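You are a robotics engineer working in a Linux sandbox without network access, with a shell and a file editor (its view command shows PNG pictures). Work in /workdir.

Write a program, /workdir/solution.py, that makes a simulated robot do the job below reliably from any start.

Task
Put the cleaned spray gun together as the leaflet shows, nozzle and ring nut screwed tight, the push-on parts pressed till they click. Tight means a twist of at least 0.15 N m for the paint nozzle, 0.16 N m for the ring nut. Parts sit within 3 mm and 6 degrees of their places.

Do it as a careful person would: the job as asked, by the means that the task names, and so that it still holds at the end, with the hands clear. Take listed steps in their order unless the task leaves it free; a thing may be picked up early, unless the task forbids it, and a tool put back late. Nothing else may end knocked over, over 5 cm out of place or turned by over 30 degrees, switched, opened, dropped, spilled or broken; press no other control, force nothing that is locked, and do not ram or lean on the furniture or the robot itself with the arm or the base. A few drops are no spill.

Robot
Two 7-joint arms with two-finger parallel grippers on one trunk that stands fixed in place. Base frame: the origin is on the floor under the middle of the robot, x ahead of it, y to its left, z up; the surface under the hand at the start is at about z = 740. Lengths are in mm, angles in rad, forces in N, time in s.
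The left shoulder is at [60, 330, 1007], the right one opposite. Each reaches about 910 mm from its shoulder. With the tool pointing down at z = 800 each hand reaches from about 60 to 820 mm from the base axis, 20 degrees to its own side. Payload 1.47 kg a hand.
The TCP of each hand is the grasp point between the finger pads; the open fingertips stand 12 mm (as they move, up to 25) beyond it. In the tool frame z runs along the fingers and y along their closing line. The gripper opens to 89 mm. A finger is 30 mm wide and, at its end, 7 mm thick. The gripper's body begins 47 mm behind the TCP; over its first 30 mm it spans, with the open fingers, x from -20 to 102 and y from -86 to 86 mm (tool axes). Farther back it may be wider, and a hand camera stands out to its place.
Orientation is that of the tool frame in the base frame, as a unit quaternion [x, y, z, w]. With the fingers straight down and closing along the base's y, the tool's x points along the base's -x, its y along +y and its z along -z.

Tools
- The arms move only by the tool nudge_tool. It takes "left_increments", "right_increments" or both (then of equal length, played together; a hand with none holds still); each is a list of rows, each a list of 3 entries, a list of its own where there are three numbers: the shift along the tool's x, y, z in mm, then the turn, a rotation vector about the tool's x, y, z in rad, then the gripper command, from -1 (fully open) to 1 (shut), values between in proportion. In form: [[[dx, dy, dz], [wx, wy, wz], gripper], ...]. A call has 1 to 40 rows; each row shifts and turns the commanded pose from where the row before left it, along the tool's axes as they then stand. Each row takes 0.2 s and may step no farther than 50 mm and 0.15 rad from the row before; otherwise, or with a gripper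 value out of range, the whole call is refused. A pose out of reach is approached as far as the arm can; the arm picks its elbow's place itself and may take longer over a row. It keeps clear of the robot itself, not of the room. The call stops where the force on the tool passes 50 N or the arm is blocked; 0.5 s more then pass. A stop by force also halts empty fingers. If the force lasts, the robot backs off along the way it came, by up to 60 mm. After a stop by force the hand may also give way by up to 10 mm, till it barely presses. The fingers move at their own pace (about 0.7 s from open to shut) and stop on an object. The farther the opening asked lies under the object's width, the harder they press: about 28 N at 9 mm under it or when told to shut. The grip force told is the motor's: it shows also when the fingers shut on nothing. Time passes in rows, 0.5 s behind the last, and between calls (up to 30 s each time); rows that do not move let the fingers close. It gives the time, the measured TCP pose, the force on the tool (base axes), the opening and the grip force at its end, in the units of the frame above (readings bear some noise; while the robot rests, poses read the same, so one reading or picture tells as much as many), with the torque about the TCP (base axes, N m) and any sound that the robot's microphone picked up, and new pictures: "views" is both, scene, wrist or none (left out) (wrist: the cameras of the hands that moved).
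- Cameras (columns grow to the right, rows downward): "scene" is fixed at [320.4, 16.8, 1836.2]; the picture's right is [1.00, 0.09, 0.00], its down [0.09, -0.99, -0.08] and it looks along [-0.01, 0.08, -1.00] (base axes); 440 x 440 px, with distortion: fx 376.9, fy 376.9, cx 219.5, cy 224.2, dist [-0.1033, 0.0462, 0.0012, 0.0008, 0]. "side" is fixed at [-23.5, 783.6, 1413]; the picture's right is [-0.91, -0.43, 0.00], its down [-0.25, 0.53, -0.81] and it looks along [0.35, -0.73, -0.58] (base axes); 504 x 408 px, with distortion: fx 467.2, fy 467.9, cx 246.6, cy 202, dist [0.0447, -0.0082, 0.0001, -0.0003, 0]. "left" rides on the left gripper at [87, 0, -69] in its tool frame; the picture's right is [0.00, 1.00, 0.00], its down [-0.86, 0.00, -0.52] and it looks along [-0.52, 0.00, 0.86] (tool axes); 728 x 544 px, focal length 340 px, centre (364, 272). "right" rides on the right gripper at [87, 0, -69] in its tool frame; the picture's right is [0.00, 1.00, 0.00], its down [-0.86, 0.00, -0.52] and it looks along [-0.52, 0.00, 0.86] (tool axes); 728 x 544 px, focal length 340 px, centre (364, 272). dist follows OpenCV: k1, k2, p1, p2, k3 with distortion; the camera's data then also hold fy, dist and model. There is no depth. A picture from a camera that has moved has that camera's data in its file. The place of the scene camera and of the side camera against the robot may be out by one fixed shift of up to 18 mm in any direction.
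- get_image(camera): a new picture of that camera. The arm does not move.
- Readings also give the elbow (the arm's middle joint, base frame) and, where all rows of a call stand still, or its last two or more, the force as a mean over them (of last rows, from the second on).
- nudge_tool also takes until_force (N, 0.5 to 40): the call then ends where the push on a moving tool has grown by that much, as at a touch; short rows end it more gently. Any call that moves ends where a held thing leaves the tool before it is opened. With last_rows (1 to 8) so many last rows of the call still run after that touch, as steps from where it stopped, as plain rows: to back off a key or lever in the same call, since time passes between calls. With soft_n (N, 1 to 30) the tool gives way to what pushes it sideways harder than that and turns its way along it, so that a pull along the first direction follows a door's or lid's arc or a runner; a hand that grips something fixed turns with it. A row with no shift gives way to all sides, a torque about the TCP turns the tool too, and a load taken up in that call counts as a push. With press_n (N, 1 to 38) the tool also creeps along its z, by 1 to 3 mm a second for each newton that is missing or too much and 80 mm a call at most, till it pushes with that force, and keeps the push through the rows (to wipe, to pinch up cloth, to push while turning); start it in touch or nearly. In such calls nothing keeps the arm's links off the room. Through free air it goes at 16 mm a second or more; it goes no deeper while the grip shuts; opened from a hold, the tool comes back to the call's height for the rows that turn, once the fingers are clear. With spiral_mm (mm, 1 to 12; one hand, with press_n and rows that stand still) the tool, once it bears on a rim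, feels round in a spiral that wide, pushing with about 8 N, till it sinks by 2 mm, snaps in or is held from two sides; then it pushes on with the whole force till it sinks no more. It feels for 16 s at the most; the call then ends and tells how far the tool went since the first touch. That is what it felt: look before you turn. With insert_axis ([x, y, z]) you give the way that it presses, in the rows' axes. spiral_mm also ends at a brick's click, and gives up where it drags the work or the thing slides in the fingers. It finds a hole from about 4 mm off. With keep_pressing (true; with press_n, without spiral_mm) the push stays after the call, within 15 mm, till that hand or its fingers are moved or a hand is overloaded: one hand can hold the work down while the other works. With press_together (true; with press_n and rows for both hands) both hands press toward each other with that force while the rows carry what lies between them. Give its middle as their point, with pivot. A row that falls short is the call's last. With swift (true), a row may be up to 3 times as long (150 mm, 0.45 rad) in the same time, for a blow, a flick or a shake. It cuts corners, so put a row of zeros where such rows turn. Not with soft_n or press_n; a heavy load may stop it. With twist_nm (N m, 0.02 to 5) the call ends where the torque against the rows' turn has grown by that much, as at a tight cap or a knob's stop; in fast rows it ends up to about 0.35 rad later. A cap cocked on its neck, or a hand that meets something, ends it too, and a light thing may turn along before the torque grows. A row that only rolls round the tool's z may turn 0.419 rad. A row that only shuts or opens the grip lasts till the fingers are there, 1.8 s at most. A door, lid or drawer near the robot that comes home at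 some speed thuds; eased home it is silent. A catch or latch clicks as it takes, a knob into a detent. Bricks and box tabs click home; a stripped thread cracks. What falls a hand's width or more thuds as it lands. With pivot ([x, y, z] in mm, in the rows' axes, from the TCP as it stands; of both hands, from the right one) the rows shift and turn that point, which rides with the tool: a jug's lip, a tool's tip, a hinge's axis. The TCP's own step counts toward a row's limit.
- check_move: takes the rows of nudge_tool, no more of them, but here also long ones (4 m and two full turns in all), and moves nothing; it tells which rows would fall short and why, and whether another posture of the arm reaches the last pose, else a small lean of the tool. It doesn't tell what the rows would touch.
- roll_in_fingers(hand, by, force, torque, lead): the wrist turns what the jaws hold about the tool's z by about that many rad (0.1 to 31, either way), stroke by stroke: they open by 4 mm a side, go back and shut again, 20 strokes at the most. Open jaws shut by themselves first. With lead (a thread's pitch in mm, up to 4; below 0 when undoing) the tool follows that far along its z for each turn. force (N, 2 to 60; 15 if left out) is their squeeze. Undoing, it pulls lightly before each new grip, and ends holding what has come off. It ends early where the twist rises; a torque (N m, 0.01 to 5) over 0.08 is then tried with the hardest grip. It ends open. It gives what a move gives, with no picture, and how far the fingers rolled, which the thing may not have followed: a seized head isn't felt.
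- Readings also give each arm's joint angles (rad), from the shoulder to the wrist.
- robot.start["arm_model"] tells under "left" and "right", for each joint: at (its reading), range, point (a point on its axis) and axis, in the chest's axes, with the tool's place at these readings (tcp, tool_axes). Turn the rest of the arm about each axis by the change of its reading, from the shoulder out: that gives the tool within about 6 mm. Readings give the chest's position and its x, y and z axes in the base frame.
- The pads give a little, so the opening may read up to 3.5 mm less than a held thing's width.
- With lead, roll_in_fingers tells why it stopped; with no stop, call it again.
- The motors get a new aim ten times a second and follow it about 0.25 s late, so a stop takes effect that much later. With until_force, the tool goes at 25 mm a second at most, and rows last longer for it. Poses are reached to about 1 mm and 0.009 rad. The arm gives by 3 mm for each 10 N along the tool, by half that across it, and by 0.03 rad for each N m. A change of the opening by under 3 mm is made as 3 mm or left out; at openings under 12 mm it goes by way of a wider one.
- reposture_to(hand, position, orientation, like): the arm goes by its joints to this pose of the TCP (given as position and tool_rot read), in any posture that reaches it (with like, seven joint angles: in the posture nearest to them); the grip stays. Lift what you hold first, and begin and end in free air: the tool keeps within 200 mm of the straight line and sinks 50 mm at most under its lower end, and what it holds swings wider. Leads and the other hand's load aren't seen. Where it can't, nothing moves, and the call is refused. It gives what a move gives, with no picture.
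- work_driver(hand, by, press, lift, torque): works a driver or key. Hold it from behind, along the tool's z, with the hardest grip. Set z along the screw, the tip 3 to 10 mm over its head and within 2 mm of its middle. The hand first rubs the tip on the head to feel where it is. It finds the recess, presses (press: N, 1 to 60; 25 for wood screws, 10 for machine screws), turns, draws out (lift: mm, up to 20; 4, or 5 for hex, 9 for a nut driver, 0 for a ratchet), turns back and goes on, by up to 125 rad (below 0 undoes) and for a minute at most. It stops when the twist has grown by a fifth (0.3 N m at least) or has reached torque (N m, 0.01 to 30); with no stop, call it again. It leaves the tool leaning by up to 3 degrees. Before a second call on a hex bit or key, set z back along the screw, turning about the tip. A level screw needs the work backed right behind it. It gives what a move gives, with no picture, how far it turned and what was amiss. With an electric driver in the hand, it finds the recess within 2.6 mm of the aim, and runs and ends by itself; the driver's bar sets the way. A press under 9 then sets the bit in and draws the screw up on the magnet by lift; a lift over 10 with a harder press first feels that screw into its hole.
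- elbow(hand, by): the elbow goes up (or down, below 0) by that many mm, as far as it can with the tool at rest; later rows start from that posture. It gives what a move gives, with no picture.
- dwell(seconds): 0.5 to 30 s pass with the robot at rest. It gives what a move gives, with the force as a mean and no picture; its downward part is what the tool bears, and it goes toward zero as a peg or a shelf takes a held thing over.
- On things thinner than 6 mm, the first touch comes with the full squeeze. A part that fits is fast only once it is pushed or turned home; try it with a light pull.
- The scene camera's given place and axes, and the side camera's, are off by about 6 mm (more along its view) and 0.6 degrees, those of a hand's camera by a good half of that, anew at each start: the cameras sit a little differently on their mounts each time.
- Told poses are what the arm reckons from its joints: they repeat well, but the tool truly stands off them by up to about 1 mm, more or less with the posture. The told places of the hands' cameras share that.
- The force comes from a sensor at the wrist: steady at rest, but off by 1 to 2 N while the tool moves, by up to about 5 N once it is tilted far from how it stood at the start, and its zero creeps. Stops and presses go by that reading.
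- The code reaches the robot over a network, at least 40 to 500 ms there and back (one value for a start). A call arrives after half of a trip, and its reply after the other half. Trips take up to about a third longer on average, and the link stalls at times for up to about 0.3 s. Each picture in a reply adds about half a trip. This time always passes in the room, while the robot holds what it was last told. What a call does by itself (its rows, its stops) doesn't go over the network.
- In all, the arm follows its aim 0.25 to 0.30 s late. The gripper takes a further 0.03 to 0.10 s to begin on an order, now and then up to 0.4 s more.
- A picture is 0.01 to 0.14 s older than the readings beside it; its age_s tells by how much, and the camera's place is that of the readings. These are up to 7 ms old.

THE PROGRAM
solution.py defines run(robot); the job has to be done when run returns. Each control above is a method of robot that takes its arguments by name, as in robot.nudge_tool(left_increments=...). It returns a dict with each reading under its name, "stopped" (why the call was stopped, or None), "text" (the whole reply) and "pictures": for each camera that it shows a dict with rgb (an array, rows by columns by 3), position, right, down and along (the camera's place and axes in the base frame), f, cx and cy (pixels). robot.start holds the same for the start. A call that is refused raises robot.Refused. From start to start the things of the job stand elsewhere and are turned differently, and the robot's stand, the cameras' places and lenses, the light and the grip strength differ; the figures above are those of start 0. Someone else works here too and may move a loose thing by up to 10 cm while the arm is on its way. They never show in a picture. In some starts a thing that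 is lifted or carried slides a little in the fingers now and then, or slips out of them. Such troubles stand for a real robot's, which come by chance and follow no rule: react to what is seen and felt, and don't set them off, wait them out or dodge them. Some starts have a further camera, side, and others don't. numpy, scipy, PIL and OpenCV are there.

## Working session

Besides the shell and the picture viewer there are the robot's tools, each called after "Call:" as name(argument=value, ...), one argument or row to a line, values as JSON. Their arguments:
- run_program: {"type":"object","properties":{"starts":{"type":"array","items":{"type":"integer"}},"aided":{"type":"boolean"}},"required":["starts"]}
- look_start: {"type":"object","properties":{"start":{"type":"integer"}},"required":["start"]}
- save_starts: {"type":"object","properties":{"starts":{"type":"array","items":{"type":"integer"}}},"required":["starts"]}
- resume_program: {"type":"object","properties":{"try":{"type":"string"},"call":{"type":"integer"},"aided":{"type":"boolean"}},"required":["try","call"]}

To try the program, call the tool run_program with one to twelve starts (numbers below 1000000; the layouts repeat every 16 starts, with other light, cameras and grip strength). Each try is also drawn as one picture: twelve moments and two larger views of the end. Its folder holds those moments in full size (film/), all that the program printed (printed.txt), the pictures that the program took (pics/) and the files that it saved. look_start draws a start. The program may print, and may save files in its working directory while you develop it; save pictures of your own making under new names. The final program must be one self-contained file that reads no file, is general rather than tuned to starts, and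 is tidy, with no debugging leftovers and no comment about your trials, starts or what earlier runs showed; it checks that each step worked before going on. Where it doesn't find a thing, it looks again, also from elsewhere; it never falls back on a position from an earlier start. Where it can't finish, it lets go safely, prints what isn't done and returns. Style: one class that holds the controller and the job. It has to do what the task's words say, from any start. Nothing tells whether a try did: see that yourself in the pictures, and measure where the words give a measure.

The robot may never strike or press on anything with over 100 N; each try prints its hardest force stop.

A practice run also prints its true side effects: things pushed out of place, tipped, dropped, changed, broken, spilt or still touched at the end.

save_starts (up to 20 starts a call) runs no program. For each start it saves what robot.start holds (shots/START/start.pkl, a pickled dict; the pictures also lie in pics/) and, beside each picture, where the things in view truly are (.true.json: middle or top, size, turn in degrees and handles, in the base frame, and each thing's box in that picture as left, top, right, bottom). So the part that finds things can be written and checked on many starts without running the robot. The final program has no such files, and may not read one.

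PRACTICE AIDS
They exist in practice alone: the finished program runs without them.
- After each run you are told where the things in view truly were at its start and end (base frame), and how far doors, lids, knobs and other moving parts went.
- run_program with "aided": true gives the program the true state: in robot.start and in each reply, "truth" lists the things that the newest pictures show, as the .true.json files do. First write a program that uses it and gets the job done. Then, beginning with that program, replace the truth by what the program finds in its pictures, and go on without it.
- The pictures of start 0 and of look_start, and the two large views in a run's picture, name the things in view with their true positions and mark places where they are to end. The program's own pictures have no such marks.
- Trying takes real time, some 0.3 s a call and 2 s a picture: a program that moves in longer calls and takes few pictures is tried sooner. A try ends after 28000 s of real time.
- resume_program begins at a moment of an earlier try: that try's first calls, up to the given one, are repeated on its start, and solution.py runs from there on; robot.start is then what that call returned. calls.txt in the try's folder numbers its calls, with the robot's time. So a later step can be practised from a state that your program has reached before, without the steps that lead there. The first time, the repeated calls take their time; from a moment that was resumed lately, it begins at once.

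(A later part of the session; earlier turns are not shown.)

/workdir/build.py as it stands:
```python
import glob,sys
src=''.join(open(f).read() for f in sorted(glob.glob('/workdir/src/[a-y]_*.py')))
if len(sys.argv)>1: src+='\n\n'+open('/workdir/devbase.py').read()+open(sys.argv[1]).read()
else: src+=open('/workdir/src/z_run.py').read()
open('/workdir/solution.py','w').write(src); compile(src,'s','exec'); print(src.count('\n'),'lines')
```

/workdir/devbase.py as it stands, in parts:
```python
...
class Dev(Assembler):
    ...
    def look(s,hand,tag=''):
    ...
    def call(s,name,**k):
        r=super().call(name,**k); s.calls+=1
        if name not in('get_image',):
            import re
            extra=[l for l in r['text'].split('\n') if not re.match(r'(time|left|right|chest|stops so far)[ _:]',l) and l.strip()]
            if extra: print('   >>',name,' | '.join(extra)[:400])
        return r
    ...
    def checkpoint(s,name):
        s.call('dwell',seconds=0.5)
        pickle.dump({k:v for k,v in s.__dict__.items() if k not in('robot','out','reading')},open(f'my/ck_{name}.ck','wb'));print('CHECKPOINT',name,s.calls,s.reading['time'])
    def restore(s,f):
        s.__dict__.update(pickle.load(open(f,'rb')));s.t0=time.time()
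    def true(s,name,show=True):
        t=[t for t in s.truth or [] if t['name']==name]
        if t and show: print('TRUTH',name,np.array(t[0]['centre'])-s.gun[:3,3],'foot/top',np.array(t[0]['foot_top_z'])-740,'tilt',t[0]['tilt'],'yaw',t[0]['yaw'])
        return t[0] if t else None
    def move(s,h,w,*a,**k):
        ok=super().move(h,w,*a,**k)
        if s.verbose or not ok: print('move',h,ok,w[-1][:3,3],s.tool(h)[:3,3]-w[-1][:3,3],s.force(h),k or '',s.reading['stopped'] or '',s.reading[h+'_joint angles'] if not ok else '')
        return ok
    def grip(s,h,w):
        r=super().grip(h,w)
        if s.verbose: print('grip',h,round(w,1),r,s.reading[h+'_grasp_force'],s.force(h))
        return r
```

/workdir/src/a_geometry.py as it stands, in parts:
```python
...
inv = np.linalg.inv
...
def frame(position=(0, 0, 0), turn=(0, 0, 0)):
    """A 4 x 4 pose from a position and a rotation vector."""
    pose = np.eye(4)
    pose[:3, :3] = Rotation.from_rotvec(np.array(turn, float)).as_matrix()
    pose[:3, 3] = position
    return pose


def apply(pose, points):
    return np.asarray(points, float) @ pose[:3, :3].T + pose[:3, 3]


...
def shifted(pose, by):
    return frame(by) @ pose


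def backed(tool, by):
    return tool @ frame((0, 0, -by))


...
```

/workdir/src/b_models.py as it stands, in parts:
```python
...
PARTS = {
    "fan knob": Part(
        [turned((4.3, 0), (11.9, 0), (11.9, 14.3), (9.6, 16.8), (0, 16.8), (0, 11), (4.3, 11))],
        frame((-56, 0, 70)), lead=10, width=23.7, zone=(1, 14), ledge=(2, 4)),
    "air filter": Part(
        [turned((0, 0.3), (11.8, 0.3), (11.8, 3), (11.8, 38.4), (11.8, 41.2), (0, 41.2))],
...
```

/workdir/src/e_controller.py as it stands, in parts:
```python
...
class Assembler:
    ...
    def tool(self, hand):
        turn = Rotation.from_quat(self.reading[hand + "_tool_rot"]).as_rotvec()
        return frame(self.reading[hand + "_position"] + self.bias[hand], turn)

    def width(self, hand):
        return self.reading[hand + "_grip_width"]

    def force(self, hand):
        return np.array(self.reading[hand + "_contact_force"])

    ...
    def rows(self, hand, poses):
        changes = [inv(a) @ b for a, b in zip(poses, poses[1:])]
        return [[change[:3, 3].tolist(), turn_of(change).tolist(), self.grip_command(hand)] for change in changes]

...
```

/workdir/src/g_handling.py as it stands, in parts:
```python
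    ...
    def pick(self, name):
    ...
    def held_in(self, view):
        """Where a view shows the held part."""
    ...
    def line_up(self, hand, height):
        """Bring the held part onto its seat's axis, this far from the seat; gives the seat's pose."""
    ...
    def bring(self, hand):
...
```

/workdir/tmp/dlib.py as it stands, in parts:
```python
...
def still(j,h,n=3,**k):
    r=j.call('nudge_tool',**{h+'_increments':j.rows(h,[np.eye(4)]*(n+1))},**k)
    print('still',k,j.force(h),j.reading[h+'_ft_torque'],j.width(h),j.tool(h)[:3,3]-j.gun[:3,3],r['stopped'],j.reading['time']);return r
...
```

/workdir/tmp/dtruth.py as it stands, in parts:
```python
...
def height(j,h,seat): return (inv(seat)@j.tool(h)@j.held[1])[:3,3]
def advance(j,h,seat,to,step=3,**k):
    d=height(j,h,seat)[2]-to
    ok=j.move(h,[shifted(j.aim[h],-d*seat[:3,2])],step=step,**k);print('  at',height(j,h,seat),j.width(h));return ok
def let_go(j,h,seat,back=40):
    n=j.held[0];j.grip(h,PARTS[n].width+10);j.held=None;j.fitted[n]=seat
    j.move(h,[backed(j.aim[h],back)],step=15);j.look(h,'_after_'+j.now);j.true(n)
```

View /workdir/tmp/a.png

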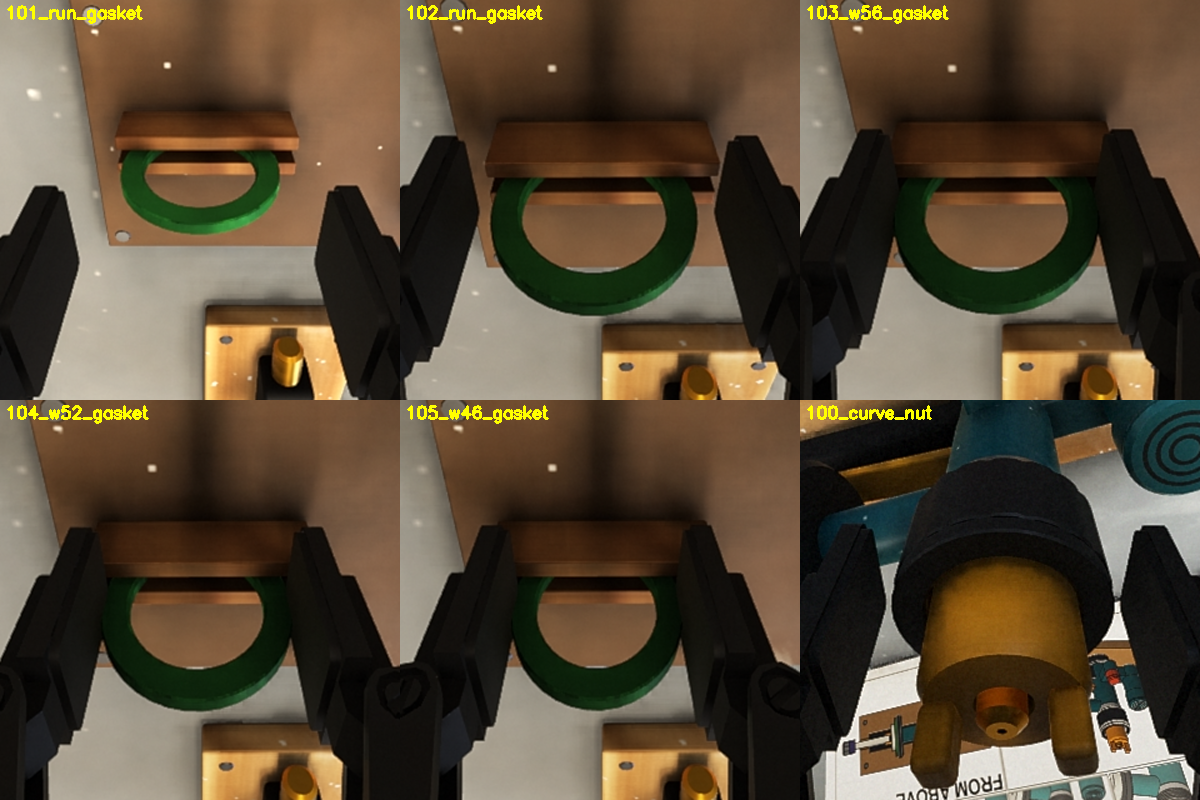

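```bash
cd /workdir && grep dwell runs/017_start3/calls.txt | tail -1; cat > tmp/d5.py <<'EOF'
exec(open('/workdir/tmp/dlib.py').read())
def run(robot):
    j=Dev(robot)
    try:
        j.restore('/workdir/runs/017_start3/my/ck_gasketpre.ck')
        n='cup gasket';p=PARTS[n];h='right'
        held=inv(j.tool(h))@j.loose[n]
        j.grip(h,56);j.held=n,held;del j.loose[n]
        j.move(h,[backed(j.aim[h],30)],step=5);j.held_in(j.look(h));j.true(n)
        seat=j.bring(h);j.true(n)
        j.checkpoint('gasket')
        advance(j,h,seat,0.5,step=1,until_force=2);j.held_in(j.look(h));j.true(n)
        let_go(j,h,seat)
        for n in ('suction tube','tube strainer'):
            j.now=n.split()[1];print('=====',n);p=PARTS[n]
            h=j.pick(n);seat=j.bring(h);j.true(n)
            j.checkpoint(j.now)
            advance(j,h,seat,-2,step=0.7,until_force=3);j.held_in(j.look(h));j.true(n)
            ax=(j.aim[h][:3,:3].T@-seat[:3,2]).tolist()
            for f in (8,12,16,20):
                r=still(j,h,5,press_n=f,insert_axis=ax);print(height(j,h,seat));j.call('get_image',camera=h);j.truth=j.reading.get('truth');j.true(n)
                if 'snap' in r['text']: break
            j.call('nudge_tool',**{h+'_increments':j.rows(h,[np.eye(4),frame(-3*np.array(ax))])});j.held_in(j.look(h))
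            let_go(j,h,seat)
        j.checkpoint('end')
    except Exception: traceback.print_exc(file=sys.stdout)
EOF
python3 build.py tmp/d5.py
```

```text
415 719.6 s dwell
1034 lines
```

Call:
resume_program(
  try="017_start3",
  call=415,
  aided=true,
)

```text
start 3: the program ran to its end; ended at 812 s after 82 calls; force stops 0; side effects: none; picture: runs/018_start3/film.png
truly, at the start (base frame, mm): valve spring middle [473.0, 211.0, 764.0], turned 81.0 degrees; valve stem middle [476.0, 99.0, 772.0], turned 140.0 degrees; nozzle seal middle [325.0, 240.0, 757.0], turned -90.0 degrees; air baffle middle [362.0, 13.0, 746.0], turned -118.0 degrees; air cap middle [646.0, 278.0, 761.0], turned 146.0 degrees; air filter middle [561.0, 201.0, 767.0], turned 96.0 degrees; paint nozzle middle [514.0, 323.0, 754.0], turned 43.0 degrees; ring nut middle [420.0, 153.0, 760.0], turned -85.0 degrees; filter cover middle [331.0, 357.0, 750.0], turned 12.0 degrees; fan knob middle [534.0, -13.0, 748.0], turned 62.0 degrees; cup gasket middle [523.0, -317.0, 775.0], turned -180.0 degrees; suction tube middle [414.0, -310.0, 763.0], turned 0.0 degrees; tube strainer middle [331.0, -314.0, 764.0], turned 180.0 degrees; flow cup middle [510.0, 460.0, 781.0], turned -90.0 degrees; paint sieve middle [410.0, 460.0, 762.0], turned -90.0 degrees; bubble level middle [330.0, 460.0, 759.0], turned -90.0 degrees
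truly, at the end (base frame, mm): air cap middle [476.0, -40.0, 898.0], turned 85.0 degrees; paint nozzle middle [475.0, -40.0, 890.0], turned 26.0 degrees; ring nut middle [475.0, -40.0, 871.0], turned 76.0 degrees; filter cover middle [475.0, 20.0, 827.0], turned -45.0 degrees; fan knob middle [419.0, -40.0, 819.0], turned -162.0 degrees; cup gasket middle [501.0, -234.0, 747.0], turned 22.0 degrees; suction tube middle [475.0, -162.0, 840.0], turned 1.0 degrees; tube strainer middle [475.0, -214.0, 840.0], turned 178.0 degrees; paint sieve middle [410.0, 460.0, 762.0], turned -90.0 degrees; flow cup middle [510.0, 460.0, 781.0], turned -90.0 degrees; bubble level middle [330.0, 460.0, 759.0], turned -90.0 degrees; leaflet middle [747.0, -39.0, 873.0], turned -84.0 degrees; stopwatch middle [330.0, 605.0, 749.0], turned -102.0 degrees; catch beaker middle [330.0, 700.0, 770.0], turned -90.0 degrees
```

```bash
cd /workdir && ./lg 018 200
```

```text
grip right 56 56.8 1.4 [-0.4 -0.4  0.1]
move right True [ 522.5  -328.64  821.78] [-0.15 -0.19  0.6 ] [-0.3 -0.7 -0.3] {'step': 5}  
look right my/103_run_gasket
held [-14.12  -0.98  17.18] [57.3  -0.11 -0.32] -> [-14.93  -0.13  17.46] [57.3   0.02 -0.72] 0.74
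TRUTH cup gasket [  46.32 -278.05   64.25] foot/top [32. 98.] tilt 90 yaw -180.0
seating [ 475.71 -129.6   858.02] lean 0.7582199274505647 az -89.93197442266126
move right True [ 475.73 -151.1   858.02] [0.31 0.65 0.03] [ 0.1 -0.4  0.2]   
look right my/104_line_up_gasket
held [-14.93  -0.13  17.46] [57.3   0.02 -0.72] -> [-16.28   1.6   15.27] [57.28 -0.22  1.44] 0.06
line [-1.19  2.58  4.92] gun [-0.27  0.34 -0.24]
move right True [ 477.1  -144.52  856.16] [0.25 0.26 0.24] [-0.5 -0.6 -0.2]   
look right my/105_line_up_gasket
held [-16.28   1.6   15.27] [57.28 -0.22  1.44] -> [-17.51   0.92  11.23] [57.25  0.04  2.47] 0.22
line [ 1.29  3.89 -1.72] gun [-0.16  0.17 -0.22]
move right True [ 476.57 -145.79  852.5 ] [-0.22 -0.41 -0.35] [-0.5 -0.5 -0.2]   
look right my/106_line_up_gasket
held [-17.51   0.92  11.23] [57.25  0.04  2.47] -> [-18.98  -0.01   7.79] [57.3  -0.09  0.71] 0.11
line [ 0.32  3.21 -0.7 ] gun [-0.21  0.   -0.29]
move right True [ 475.54 -147.83  848.48] [-0.85  1.04  0.26] [-0.1 -0.3 -0.1]   
look right my/107_line_up_gasket
held [-18.98  -0.01   7.79] [57.3  -0.09  0.71] -> [-25.72  -0.51   8.37] [57.27  0.04 -1.81] 0.25
line [-0.1  -0.4  -7.86] gun [-0.18  0.08 -0.25]
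move right True [ 475.14 -154.83  848.07] [ 0.49 -0.07 -0.71] [-0.1 -0.2 -0.1]   
TRUTH cup gasket [  25.32 -194.05    6.25] foot/top [-1. 15.] tilt 9 yaw 22.0
CHECKPOINT gasket 428 733.5
move right True [ 475.12 -138.28  848.07] [0.21 0.19 0.3 ] [ 0.1 -0.4 -0.1] {'step': 1, 'until_force': 2}  
  at [0.14 0.36 0.25] 56.0
look right my/108_run_gasket
held [-25.72  -0.51   8.37] [57.27  0.04 -1.81] -> [-23.45  -0.46   5.99] [57.3   0.15  0.48] 0.24
TRUTH cup gasket [  25.32 -194.05    6.25] foot/top [-1. 15.] tilt 9 yaw 22.0
grip right 67.9 68.0 0.0 [-0.1 -0.4  0. ]
move right True [ 475.45 -138.97  888.18] [-0.49 -0.35 -0.38] [-0.3 -0.6  0.2] {'step': 15}  
look right my/109_after_gasket
TRUTH cup gasket [  25.32 -194.05    6.25] foot/top [-1. 15.] tilt 9 yaw 22.0
===== suction tube
plan right [ 414.   -304.    784.37] lean 1.272221872585407e-14 az -90.00000000000001 [-44.     0.    21.37] [ 1. -0. -0.]
move right True [ 414.   -304.    844.37] [-0.41  0.11 -0.73] [ 0.  -0.9 -0.3]   
look right my/110_pick_tube
refit [ 0.97 -0.39  0.63] [ 0. -1.  0.] 0.84
move right True [ 415.05 -304.32  810.06] [0.71 0.81 0.57] [-0.5 -0.2  0.1]   
look right my/111_pick_tube
refit [-0.05 -0.15  0.11] [ 0.   -1.    0.01] 0.8
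move right True [ 414.97 -304.33  785.52] [-0.97 -0.09 -0.4 ] [-0.1 -0.4  0.2] {'until_force': 3}  
grip right 7.1 10.0 18.5 [-0.2 -0.5  0.2]
grip right 0 10.0 18.2 [ 0.  -0.6  0.1]
move right True [ 414.97 -303.76  845.51] [-0.97 -0.66 -0.39] [-0.3 -0.7 -0.2] {'step': 20}  
look right my/112_pick_tube
held [-44.15  -0.94  20.82] [57.3  -0.23  0.18] -> [-44.43  -0.22  21.05] [57.3   0.08  0.73] 0.77
seating [ 475.78 -155.11  862.36] lean 0.829976823917459 az -89.86441826389684
move right True [ 475.8  -180.11  862.36] [0.64 1.05 0.67] [ 0.2 -0.5 -0.3]   
look right my/113_line_up_tube
held [-44.43  -0.22  21.05] [57.3   0.08  0.73] -> [-44.29  -0.13  20.57] [57.29  0.01  0.77] 0.76
line [-0.24  0.76  6.68] gun [-0.03  0.26  0.05]
move right True [ 475.73 -172.69  861.96] [ 0.08 -0.58 -0.45] [-0.6 -0.5  0. ]   
look right my/114_line_up_tube
held [-44.29  -0.13  20.57] [57.29  0.01  0.77] -> [-44.27  -0.09  20.5 ] [57.29 -0.01  0.77] 0.77
line [ 0.25 -0.25  0.37] gun [-0.14 -0.08 -0.  ]
move right True [ 475.62 -173.02  861.85] [ 0.3  -0.68 -0.26] [-0.5 -0.5  0.1]   
TRUTH suction tube [  -0.68 -139.05   98.25] foot/top [ 94. 105.] tilt 90 yaw 0.0
CHECKPOINT tube 450 757.1
   >> nudge_tool STOP26
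move right False [ 475.6  -152.39  861.85] [-0.28 -5.5   0.05] [-0.2 -1.7 -0.2] {'step': 0.7, 'until_force': 3} STOP26 [-0.073, 0.096, 0.476, 2.264, -0.075, 0.803, 2.023]
  at [-0.44  0.14  2.83] 10.0
look right my/115_run_tube
held [-44.27  -0.09  20.5 ] [57.29 -0.01  0.77] -> [-44.1   -0.1   19.92] [57.29 -0.01  0.88] 0.77
TRUTH suction tube [  -0.68 -123.05   99.25] foot/top [ 94. 105.] tilt 90 yaw 0.0
still {'press_n': 8, 'insert_axis': [-0.99990580201839, -0.0004157872062131415, -0.013719118446834634]} [-0.9 -7.9  1.2] [-0.01, -0.05, 0.01] 10.0 [   0.2  -117.27  121.12] None 765.2
[0.36 0.51 2.4 ]
TRUTH suction tube [  -0.68 -123.05   99.25] foot/top [ 94. 106.] tilt 90 yaw -1.0
still {'press_n': 12, 'insert_axis': [-0.99990580201839, -0.0004157872062131415, -0.013719118446834634]} [ -1.2 -12.9   2.6] [-0.04, -0.02, 0.03] 10.0 [   0.1  -117.07  121.32] None 767.1
[0.38 0.59 2.26]
TRUTH suction tube [  -0.68 -123.05   99.25] foot/top [ 94. 106.] tilt 90 yaw -3.0
still {'press_n': 16, 'insert_axis': [-0.99990580201839, -0.0004157872062131415, -0.013719118446834634]} [ -3.  -15.5   3. ] [-0.15, -0.04, 0.08] 10.0 [   0.4  -116.77  121.02] None 769.0
[0.6  0.1  2.05]
TRUTH suction tube [  -0.68 -123.05   98.25] foot/top [ 94. 105.] tilt 90 yaw 0.0
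   >> nudge_tool heard: snap
still {'press_n': 20, 'insert_axis': [-0.99990580201839, -0.0004157872062131415, -0.013719118446834634]} [ -2.1 -18.9   2.3] [-0.29, 0.03, 0.08] 10.0 [   0.2  -115.27  120.32] None 771.0
[ 0.34 -0.84  0.67]
TRUTH suction tube [  -0.68 -122.05   98.25] foot/top [ 93. 106.] tilt 91 yaw 5.0
look right my/116_run_tube
held [-44.1   -0.1   19.92] [57.29 -0.01  0.88] -> [-43.17   0.03  19.38] [57.27 -0.12  1.75] 0.76
grip right 20.1 19.5 0.0 [-0.3 -0.6  0. ]
move right False [ 476.31 -153.98  900.95] [-0.86  7.3   0.52] [-0.5 -0.6 -0.1] {'step': 15}  [-0.056, 0.037, 0.48, 2.199, -0.035, 0.918, 2.019]
look right my/117_after_tube
TRUTH suction tube [  -0.68 -122.05   99.25] foot/top [ 94. 106.] tilt 90 yaw 0.0
===== tube strainer
plan right [ 331.   -319.2   789.09] lean 45.000000000000014 az -90.00000000000003 [ 4.16  0.   31.32] [ 0.71 -0.   -0.71]
move right True [ 331.   -361.63  831.51] [ 1.53 -0.46  0.76] [ 1.9  1.1 -0.5]   
look right my/118_pick_strainer
refit [0.39 0.82 0.71] [ 0.   -1.   -0.01] 0.37
move right True [ 331.56 -336.5   807.08] [-0.61 -0.27  0.04] [ 1.4  1.2 -0.3]   
look right my/119_pick_strainer
refit [-0.05  0.46 -0.16] [-0.   -1.   -0.01] 0.39
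move right True [ 331.32 -318.1   789.5 ] [ 0.64  0.35 -0.25] [ 1.6  1.2 -0.3] {'until_force': 3}  
grip right 18 20.8 16.0 [-1.1  0.5  0.3]
grip right 0 20.8 27.2 [ 0.8  0.9 -0.1]
move right True [ 331.28 -360.83  831.62] [ 0.48 -0.02 -0.37] [ 1.6  1.2 -0.6] {'step': 20}  
look right my/120_pick_strainer
held [ 4.32  0.59 30.88] [ 40.39   0.21 -40.64] -> [ 4.13  0.06 30.29] [ 40.64   0.11 -40.39] 0.52
seating [ 475.91 -217.37  865.14] lean 44.824672760373026 az -89.8100755436565
move right True [ 475.93 -241.37  865.14] [-0.28  0.28 -1.1 ] [ 1.6  0.9 -0.7]   
look right my/121_line_up_strainer
held [ 4.13  0.06 30.29] [ 40.64   0.11 -40.39] -> [ 4.46 -0.01 30.25] [ 40.29   0.15 -40.74] 0.44
line [-0.57 -1.18  6.38] gun [-0.02 -0.39 -0.01]
move right True [ 475.81 -234.73  865.15] [-0.11  0.68 -0.22] [ 1.4  1.2 -0.7]   
look right my/122_line_up_strainer
held [ 4.46 -0.01 30.25] [ 40.29   0.15 -40.74] -> [ 4.38 -0.09 30.36] [ 40.28   0.18 -40.76] 0.43
line [ 0.48 -0.53 -0.36] gun [-0.05 -0.35 -0.05]
move right True [ 475.81 -234.86  865.08] [-0.76  0.2   0.32] [ 1.7  1.3 -0.5]   
TRUTH tube strainer [   0.32 -191.05   99.25] foot/top [ 89. 111.] tilt 90 yaw -178.0
CHECKPOINT strainer 482 794.1
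   >> nudge_tool STOP27
move right False [ 475.8  -216.16  865.09] [-0.15 -2.8   0.22] [ 1.4  0.1 -0.8] {'step': 0.7, 'until_force': 3} STOP27 [-0.091, 0.113, 0.01, 2.347, 0.97, 1.038, 0.822]
  at [-0.08  0.29  1.  ] 20.8
look right my/123_run_strainer
held [ 4.38 -0.09 30.36] [ 40.28   0.18 -40.76] -> [ 4.52 -0.11 30.25] [ 40.22   0.23 -40.81] 0.49
TRUTH tube strainer [  -0.68 -175.05  100.25] foot/top [ 89. 112.] tilt 90 yaw -178.0
still {'press_n': 8, 'insert_axis': [-0.7017772989801436, 0.002026313022802423, 0.7123935125277795]} [ 0.1 -8.1 -0.7] [-0.32, 0.17, 0.21] 20.8 [   0.78 -178.3   124.65] None 802.2
[0.86 0.17 0.73]
TRUTH tube strainer [   0.32 -175.05  100.25] foot/top [ 90. 112.] tilt 89 yaw -170.0
still {'press_n': 12, 'insert_axis': [-0.7017772989801436, 0.002026313022802423, 0.7123935125277795]} [  0.5 -12.3  -1.1] [-0.36, 0.18, 0.2] 20.8 [   0.88 -178.    124.65] None 804.2
[1.1  0.09 0.53]
TRUTH tube strainer [   0.32 -175.05  100.25] foot/top [ 90. 112.] tilt 89 yaw -165.0
   >> nudge_tool heard: snap
still {'press_n': 16, 'insert_axis': [-0.7017772989801436, 0.002026313022802423, 0.7123935125277795]} [ -0.2 -15.1  -1. ] [-0.44, 0.19, 0.19] 20.8 [   0.98 -176.9   124.65] None 806.2
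[ 1.24  0.08 -0.55]
TRUTH tube strainer [   0.32 -174.05  100.25] foot/top [ 89. 112.] tilt 89 yaw -170.0
look right my/124_run_strainer
held [ 4.52 -0.11 30.25] [ 40.22   0.23 -40.81] -> [ 4.69 -0.43 29.61] [ 40.98   0.08 -40.05] 0.45
grip right 31 30.5 0.0 [ 1.5  1.3 -0.5]
move right False [ 476.8  -245.15  894.03] [-1.71  7.75  0.08] [ 1.3  1.4 -0.5] {'step': 15}  [-0.117, 0.052, -0.019, 2.33, 0.908, 1.112, 0.866]
look right my/125_after_strainer
TRUTH tube strainer [  -0.68 -174.05   99.25] foot/top [ 89. 111.] tilt 90 yaw 178.0
CHECKPOINT end 496 812.1
```

```bash
cd /workdir && cat > tmp/d5.py <<'EOF'
exec(open('/workdir/tmp/dlib.py').read())
def where(j,h,n,tag=''):
    v=j.look(h,'_%s_%s'%(tag,n.split()[1]));t=j.true(n,False);print('  inhand',tag,apply(inv(v['tool']),np.array(t['centre'])+(0.7,0,0.75)),t['tilt'],t['yaw'],j.width(h),j.reading[h+'_grasp_force'])
def run(robot):
    j=Dev(robot)
    try:
        j.restore('/workdir/runs/017_start3/my/ck_gasketpre.ck')
        n='cup gasket';p=PARTS[n];h='right'
        held=inv(j.tool(h))@j.loose[n]
        j.grip(h,56);j.held=n,held;del j.loose[n];j.verbose=False
        j.move(h,[backed(j.aim[h],30)],step=5);where(j,h,n)
        for i in range(3):
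            j.call('dwell',seconds=3);where(j,h,n,'dwell')
        for st in (5,10,20):
            j.move(h,[backed(j.aim[h],20)],step=st);where(j,h,n,'up%d'%st)
            j.move(h,[shifted(j.aim[h],(0,40,0))],step=st);where(j,h,n,'y%d'%st)
            j.move(h,[shifted(j.aim[h],(0,-40,0))],step=st);where(j,h,n,'y%d'%st)
        j.grip(h,50);where(j,h,n,'50')
        for st in (20,45):
            j.move(h,[shifted(j.aim[h],(0,45,0))],step=st);where(j,h,n,'y%d'%st)
            j.move(h,[shifted(j.aim[h],(0,-45,0))],step=st);where(j,h,n,'y%d'%st)
        j.grip(h,56);where(j,h,n,'56')
        j.call('dwell',seconds=3);where(j,h,n,'dwell')
    except Exception: traceback.print_exc(file=sys.stdout)
EOF
python3 build.py tmp/d5.py
```

```text
1032 lines
```

Call:
resume_program(
  try="017_start3",
  call=415,
  aided=true,
)

```text
start 3: the program ran to its end; ended at 766 s after 41 calls; force stops 0; side effects: none; picture: runs/019_start3/film.png
truly, at the start (base frame, mm): valve spring middle [473.0, 211.0, 764.0], turned 81.0 degrees; valve stem middle [476.0, 99.0, 772.0], turned 140.0 degrees; nozzle seal middle [325.0, 240.0, 757.0], turned -90.0 degrees; air baffle middle [362.0, 13.0, 746.0], turned -118.0 degrees; air cap middle [646.0, 278.0, 761.0], turned 146.0 degrees; air filter middle [561.0, 201.0, 767.0], turned 96.0 degrees; paint nozzle middle [514.0, 323.0, 754.0], turned 43.0 degrees; ring nut middle [420.0, 153.0, 760.0], turned -85.0 degrees; filter cover middle [331.0, 357.0, 750.0], turned 12.0 degrees; fan knob middle [534.0, -13.0, 748.0], turned 62.0 degrees; cup gasket middle [523.0, -317.0, 775.0], turned -180.0 degrees; suction tube middle [414.0, -310.0, 763.0], turned 0.0 degrees; tube strainer middle [331.0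, -314.0, 764.0], turned 180.0 degrees; flow cup middle [510.0, 460.0, 781.0], turned -90.0 degrees; paint sieve middle [410.0, 460.0, 762.0], turned -90.0 degrees; bubble level middle [330.0, 460.0, 759.0], turned -90.0 degrees
truly, at the end (base frame, mm): air cap middle [476.0, -40.0, 898.0], turned 85.0 degrees; paint nozzle middle [475.0, -40.0, 890.0], turned 26.0 degrees; ring nut middle [475.0, -40.0, 871.0], turned 76.0 degrees; filter cover middle [475.0, 20.0, 827.0], turned -45.0 degrees; fan knob middle [419.0, -40.0, 819.0], turned -162.0 degrees; cup gasket middle [518.0, -318.0, 775.0], turned 0.0 degrees; suction tube middle [414.0, -310.0, 763.0], turned 0.0 degrees; tube strainer middle [331.0, -314.0, 764.0], turned 180.0 degrees; paint sieve middle [410.0, 460.0, 762.0], turned -90.0 degrees; bubble level middle [330.0, 460.0, 759.0], turned -90.0 degrees; flow cup middle [510.0, 460.0, 781.0], turned -90.0 degrees; leaflet middle [747.0, -39.0, 873.0], turned -84.0 degrees; stopwatch middle [330.0, 605.0, 749.0], turned -102.0 degrees; catch beaker middle [330.0, 700.0, 770.0], turned -90.0 degrees
```

```bash
cd /workdir && ./lg 019 200
```

```text
grip right 56 56.8 1.4 [-0.4 -0.4  0.1]
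  inhand  [-11.35  -0.34  16.5 ] 90 -180.0 56.8 1.1
  inhand dwell [-11.36  -0.26  16.39] 90 -180.0 56.8 0.9
  inhand dwell [-11.36  -0.26  16.39] 90 -180.0 56.8 1.4
  inhand dwell [-11.36  -0.27  16.39] 90 -180.0 56.8 0.9
  inhand up5 [-11.35  -0.21  16.51] 90 -180.0 56.8 0.9
  inhand y5 [-11.64  -0.25  16.31] 90 -180.0 56.8 1.1
  inhand y5 [-11.85  -0.14  16.1 ] 90 180.0 56.8 1.1
  inhand up10 [-11.54  -0.71  16.9 ] 90 -180.0 56.8 1.2
  inhand y10 [-11.47  -0.21  16.58] 90 -180.0 56.8 1.5
  inhand y10 [-11.51   0.01  16.04] 90 180.0 56.8 1.0
  inhand up20 [-11.76  -0.17  16.48] 90 -180.0 56.8 0.7
  inhand y20 [-11.48  -0.63  17.26] 90 -180.0 56.8 1.2
  inhand y20 [-11.69  -0.04  16.76] 90 180.0 56.8 0.7
  inhand 50 [-10.64   3.32 107.62] 90 0.0 50.8 0.1
  inhand y20 [ 34.25   3.19 106.39] 90 0.0 50.8 0.0
  inhand y20 [ -9.96   3.53 105.41] 90 0.0 50.8 0.1
  inhand y45 [ 35.58   3.56 106.17] 90 0.0 50.8 0.0
  inhand y45 [-10.22   3.33 105.73] 90 0.0 50.8 0.0
  inhand 56 [-10.08   3.28 105.71] 90 0.0 56.0 0.0
  inhand dwell [-10.08   3.28 105.71] 90 0.0 56.0 0.1
```

```bash
cd /workdir && cat > tmp/d5.py <<'EOF'
exec(open('/workdir/tmp/dlib.py').read())
def step(j,h,d):
    r=j.call('nudge_tool',**{h+'_increments':j.rows(h,[np.eye(4),frame((0,0,d))])});print('step',d,j.force(h),j.reading[h+'_ft_torque'],j.tool(h)[:3,3]-j.gun[:3,3])
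def run(robot):
    j=Dev(robot)
    try:
        j.restore('/workdir/runs/016_start3/my/ck_cap.ck')
        n='air cap';p=PARTS[n];h='left';seat=j.gun@p.seat
        for off in ((0,0,0),(1,-1.5,0),(-2,3,0)):
            j.move(h,[shifted(j.aim[h],off)]);start=j.aim[h]
            advance(j,h,seat,-2,step=1,until_force=2.5);j.held_in(j.look(h));j.true(n)
            if height(j,h,seat)[2]>2:
                r=still(j,h,2,press_n=10,spiral_mm=3);print([ (k,v) for k,v in r.items() if not k.startswith(('left','right','chest','text','pictures','truth'))])
                print(height(j,h,seat))
                for i in range(8): step(j,h,-1)
                j.held_in(j.look(h));j.true(n)
            j.move(h,[backed(j.aim[h],36)],step=5);j.look(h);j.line_up(h,p.lead+5)
        advance(j,h,seat,-2,step=1,until_force=2.5);j.look(h)
        for i in range(6): step(j,h,1)
        for i in range(7): step(j,h,-1)
    except Exception: traceback.print_exc(file=sys.stdout)
EOF
python3 build.py tmp/d5.py
```

```text
1029 lines
```

Call:
resume_program(
  try="016_start3",
  call=346,
  aided=true,
)

```text
start 3: the program ran to its end; ended at 653 s after 73 calls; force stops 0; side effects: hg aircap is still touched; picture: runs/020_start3/film.png
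truly, at the start (base frame, mm): valve spring middle [473.0, 211.0, 764.0], turned 81.0 degrees; valve stem middle [476.0, 99.0, 772.0], turned 140.0 degrees; nozzle seal middle [325.0, 240.0, 757.0], turned -90.0 degrees; air baffle middle [362.0, 13.0, 746.0], turned -118.0 degrees; air cap middle [646.0, 278.0, 761.0], turned 146.0 degrees; air filter middle [561.0, 201.0, 767.0], turned 96.0 degrees; paint nozzle middle [514.0, 323.0, 754.0], turned 43.0 degrees; ring nut middle [420.0, 153.0, 760.0], turned -85.0 degrees; filter cover middle [331.0, 357.0, 750.0], turned 12.0 degrees; fan knob middle [534.0, -13.0, 748.0], turned 62.0 degrees; cup gasket middle [523.0, -317.0, 775.0], turned -180.0 degrees; suction tube middle [414.0, -310.0, 763.0], turned 0.0 degrees; tube strainer middle [331.0, -314.0, 764.0], turned 180.0 degrees; flow cup middle [510.0, 460.0, 781.0], turned -90.0 degrees; paint sieve middle [410.0, 460.0, 762.0], turned -90.0 degrees; bubble level middle [330.0, 460.0, 759.0], turned -90.0 degrees
truly, at the end (base frame, mm): air baffle middle [476.0, -40.0, 871.0], turned 180.0 degrees; air cap middle [475.0, -40.0, 900.0], turned 94.0 degrees; paint nozzle middle [475.0, -40.0, 890.0], turned 26.0 degrees; ring nut middle [420.0, 153.0, 760.0], turned -85.0 degrees; filter cover middle [475.0, 20.0, 827.0], turned -45.0 degrees; fan knob middle [419.0, -40.0, 819.0], turned -162.0 degrees; cup gasket middle [523.0, -317.0, 775.0], turned -180.0 degrees; suction tube middle [414.0, -310.0, 763.0], turned 0.0 degrees; tube strainer middle [331.0, -314.0, 764.0], turned 180.0 degrees; leaflet middle [747.0, -39.0, 873.0], turned -84.0 degrees
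```

```bash
cd /workdir && ./lg 020 300 | grep -v "^look\|^move.*True"
```

```text
   >> nudge_tool STOP37
move left False [476.98 -41.28 910.91] [-0.4   0.06  8.23] [-1.   0.3  0.2] {'step': 1, 'until_force': 2.5} STOP37 [0.342, 0.387, 0.447, 1.71, -0.168, 1.115, -0.129]
  at [-0.26  0.27  5.73] 35.2
held [-0.48 -0.31 35.69] [ -1.27   0.72 -57.28] -> [ 0.22 -0.2  34.16] [  0.08   0.38 -57.3 ] 0.4
TRUTH air cap [  0.32  -1.05 165.25] foot/top [144. 188.] tilt 2 yaw 91.0
   >> nudge_tool the left tool went since the first touch: [-1.7, 1.1, -8.2] | stopped in row 2 (left hand): it sank and bears again, or is held from two sides
still {'press_n': 10, 'spiral_mm': 3} [-0.3 -0.2  0.5] [0.11, -0.11, 0.0] 35.2 [ -1.02  -0.28 170.25] stopped in row 2 (left hand): it sank and bears again, or is held from two sides
[('stopped', 'stopped in row 2 (left hand): it sank and bears again, or is held from two sides[-1.7, 1.1, -8.2]), ('stops so far', '1, the hardest at 50 N'), ('stopped in row 2 (left hand)', 'it sank and bears again, or is held from two sides; the commanded pose is now the measured one')]
[ 0.21  1.05 -0.91]
step -1 [-0.4 -0.4 -0.3] [0.11, -0.12, 0.0] [ -1.02  -0.08 170.85]
step -1 [-0.8 -0.5 -0.4] [0.11, -0.14, 0.0] [ -1.02  -0.48 172.35]
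step -1 [-0.8 -0.7  0. ] [0.13, -0.14, -0.01] [ -0.82  -0.38 173.15]
step -1 [-0.5 -0.5 -0.5] [0.1, -0.1, -0.01] [ -0.82  -0.38 174.45]
step -1 [-0.7 -0.4 -0.4] [0.08, -0.1, 0.0] [ -0.92  -0.28 175.45]
step -1 [-0.8 -0.7 -0.2] [0.12, -0.12, -0.01] [ -0.72  -0.58 176.35]
step -1 [-0.9 -0.6 -0.1] [0.11, -0.14, -0.01] [ -0.62  -0.48 177.25]
step -1 [-0.9 -0.9 -0.3] [0.16, -0.14, -0.01] [ -0.72  -0.28 177.45]
held [ 0.22 -0.2  34.16] [  0.08   0.38 -57.3 ] -> [ 0.05 -0.17 34.62] [ -2.67   0.22 -57.24] 0.4
TRUTH air cap [ -1.68  -0.05 165.25] foot/top [145. 187.] tilt 0 yaw 91.0
held [ 0.05 -0.17 34.62] [ -2.67   0.22 -57.24] -> [-0.2  -0.2  34.98] [ -2.91   0.3  -57.23] 0.42
line [0.18 0.77 2.95] gun [ 0.36 -0.19  0.16]
held [-0.2  -0.2  34.98] [ -2.91   0.3  -57.23] -> [-0.17 -0.19 34.96] [ -2.96   0.25 -57.22] 0.41
line [ 0.33  0.24 -0.27] gun [ 0.06 -0.26  0.24]
   >> nudge_tool STOP35
move left False [478.04 -43.5  910.92] [ 1.1  -1.86  8.9 ] [-1.2 -0.3  0.7] {'step': 1, 'until_force': 2.5} STOP35 [0.367, 0.415, 0.438, 1.663, -0.192, 1.154, -0.115]
  at [-3.93 -2.35  7.17] 35.2
held [-0.17 -0.19 34.96] [ -2.96   0.25 -57.22] -> [ 0.03 -0.13 34.7 ] [ -2.88   0.14 -57.23] 0.41
TRUTH air cap [  2.32  -5.05 166.25] foot/top [145. 189.] tilt 2 yaw 91.0
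   >> nudge_tool the left tool went since the first touch: [-2.0, 5.3, -9.1] | stopped in row 2 (left hand): it sank and bears again, or is held from two sides
still {'press_n': 10, 'spiral_mm': 3} [-0.9 -0.2  0.4] [0.06, -0.11, -0.01] 35.2 [  1.09  -0.16 170.33] stopped in row 2 (left hand): it sank and bears again, or is held from two sides
[('stopped', 'stopped in row 2 (left hand): it sank and bears again, or is held from two sides[-2.0, 5.3, -9.1]), ('stops so far', '1, the hardest at 50 N'), ('stopped in row 2 (left hand)', 'it sank and bears again, or is held from two sides; the commanded pose is now the measured one')]
[ 0.8   0.18 -1.34]
step -1 [-0.8 -0.4 -0.2] [0.07, -0.12, -0.01] [  1.19   0.04 171.03]
step -1 [-0.6 -0.5  0.2] [0.09, -0.09, -0.01] [  1.09   0.04 172.33]
step -1 [-1.1 -0.4  0.2] [0.07, -0.16, -0.01] [  1.09  -0.26 173.23]
step -1 [-0.7 -0.5 -0.1] [0.08, -0.11, -0.01] [  1.29  -0.06 174.63]
step -1 [-0.8 -0.5 -0.1] [0.07, -0.11, -0.01] [  1.19  -0.06 175.43]
step -1 [-0.8 -0.4  0.1] [0.07, -0.11, -0.01] [  1.19  -0.26 176.23]
step -1 [-0.6 -0.3 -0.2] [0.05, -0.09, 0.0] [  1.19  -0.46 177.33]
step -1 [-0.7 -0.6 -0.4] [0.1, -0.09, -0.02] [  1.29  -0.46 178.53]
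held [ 0.03 -0.13 34.7 ] [ -2.88   0.14 -57.23] -> [ 0.95 -0.17 33.16] [ -6.13   0.36 -56.97] 0.45
TRUTH air cap [  0.32   0.95 166.25] foot/top [145. 188.] tilt 1 yaw 92.0
held [ 0.95 -0.17 33.16] [ -6.13   0.36 -56.97] -> [ 0.83 -0.25 33.29] [ -6.18   0.52 -56.96] 0.45
line [-0.05 -1.99  3.81] gun [ 0.03 -0.33  0.19]
held [ 0.83 -0.25 33.29] [ -6.18   0.52 -56.96] -> [ 0.75 -0.3  33.39] [ -6.22   0.55 -56.96] 0.43
line [-0.79 -0.03  0.23] gun [ 0.18 -0.44  0.17]
   >> nudge_tool STOP35
move left False [475.67 -39.84 908.68] [ 0.33 -0.43  9.55] [-0.4 -1.3  0.3] {'step': 1, 'until_force': 2.5} STOP35 [0.384, 0.45, 0.429, 1.607, -0.204, 1.243, -0.129]
  at [2.19 1.43 7.22] 35.2
held [ 0.75 -0.3  33.39] [ -6.22   0.55 -56.96] -> [ 0.89 -0.25 33.29] [ -6.27   0.5  -56.95] 0.46
TRUTH air cap [ -1.68   1.95 165.25] foot/top [143. 189.] tilt 4 yaw 92.0
   >> nudge_tool the left tool went since the first touch: [0.8, -0.9, -7.8] | stopped in row 2 (left hand): it sank and bears again, or is held from two sides
still {'press_n': 10, 'spiral_mm': 3} [-0.5 -1.   0.6] [0.05, -0.09, -0.03] 35.2 [  0.85  -1.27 169.33] stopped in row 2 (left hand): it sank and bears again, or is held from two sides
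[('stopped', 'stopped in row 2 (left hand): it sank and bears again, or is held from two sides[0.8, -0.9, -7.8]), ('stops so far', '1, the hardest at 50 N'), ('stopped in row 2 (left hand)', 'it sank and bears again, or is held from two sides; the commanded pose is now the measured one')]
[ 0.93  0.57 -0.87]
step -1 [-0.8 -0.7 -0.3] [0.07, -0.14, -0.02] [  1.05  -1.27 170.13]
step -1 [-0.5 -0.6  0. ] [0.09, -0.08, -0.02] [  0.85  -1.27 171.43]
step -1 [-0.9 -0.7  0.1] [0.11, -0.14, -0.03] [  1.15  -1.47 172.23]
step -1 [-0.8 -0.6 -0.4] [0.1, -0.12, -0.02] [  0.95  -1.27 173.33]
step -1 [-0.8 -0.4 -0.4] [0.07, -0.11, -0.01] [  1.15  -2.27 174.73]
step -1 [-0.5 -0.4 -0.4] [0.07, -0.06, -0.01] [  1.15  -2.27 175.43]
step -1 [-1.  -0.4 -0.5] [0.07, -0.14, -0.02] [  1.05  -2.27 176.43]
step -1 [-0.7 -0.5 -0.2] [0.08, -0.11, -0.01] [  0.95  -2.47 177.33]
held [ 0.89 -0.25 33.29] [ -6.27   0.5  -56.95] -> [ 0.88 -0.24 33.66] [ -7.28   0.56 -56.83] 0.46
TRUTH air cap [ -0.68  -0.05 165.25] foot/top [145. 187.] tilt 0 yaw 94.0
held [ 0.88 -0.24 33.66] [ -7.28   0.56 -56.83] -> [ 1.14 -0.3  33.37] [ -7.97   0.67 -56.74] 0.42
line [-3.02 -2.77  3.13] gun [0.23 0.01 0.15]
held [ 1.14 -0.3  33.37] [ -7.97   0.67 -56.74] -> [ 1.13 -0.28 33.25] [ -7.77   0.6  -56.77] 0.41
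line [0.19 0.43 0.44] gun [ 0.13 -0.2   0.16]
   >> nudge_tool STOP2
move left False [477.85 -43.1  908.53] [-0.82  1.02  1.99] [-0.5 -0.7  0.4] {'step': 1, 'until_force': 2.5} STOP2 [0.401, 0.485, 0.421, 1.574, -0.215, 1.265, -0.124]
  at [ 0.62  0.71 -0.33] 35.2
step 1 [-1.1 -0.3  2.1] [0.08, -0.16, -0.02] [  1.31  -2.23 169.83]
step 1 [-1.1 -0.8  3.5] [0.02, -0.14, -0.03] [  1.21  -2.03 169.73]
step 1 [-1.6 -0.6  4.8] [0.03, -0.17, -0.03] [  1.31  -2.03 169.73]
step 1 [-1.2 -0.1  6.1] [0.06, -0.22, -0.02] [  1.11  -1.93 169.43]
step 1 [-1.2 -0.3  5.8] [0.07, -0.23, -0.02] [  1.11  -1.93 169.43]
step 1 [-3.   0.8  8.3] [0.07, -0.19, -0.02] [  1.21  -2.03 169.43]
step -1 [-1.5  0.3  8.3] [0.07, -0.21, -0.02] [  1.21  -2.03 169.33]
step -1 [-1.  -0.5  6.2] [0.08, -0.26, -0.03] [  1.11  -2.03 169.33]
step -1 [-1.8 -0.4  5.3] [0.05, -0.19, -0.03] [  1.31  -2.03 169.43]
step -1 [-1.3 -0.7  3.4] [0.01, -0.19, -0.03] [  1.31  -1.93 169.43]
step -1 [-1.2 -0.4  2.4] [0.1, -0.18, -0.02] [  1.41  -2.03 169.53]
step -1 [-1.2 -0.8  0.6] [0.13, -0.18, -0.04] [  1.31  -1.93 169.53]
step -1 [-1.  -0.5 -0.4] [0.1, -0.13, -0.03] [  1.01  -1.83 170.93]
```

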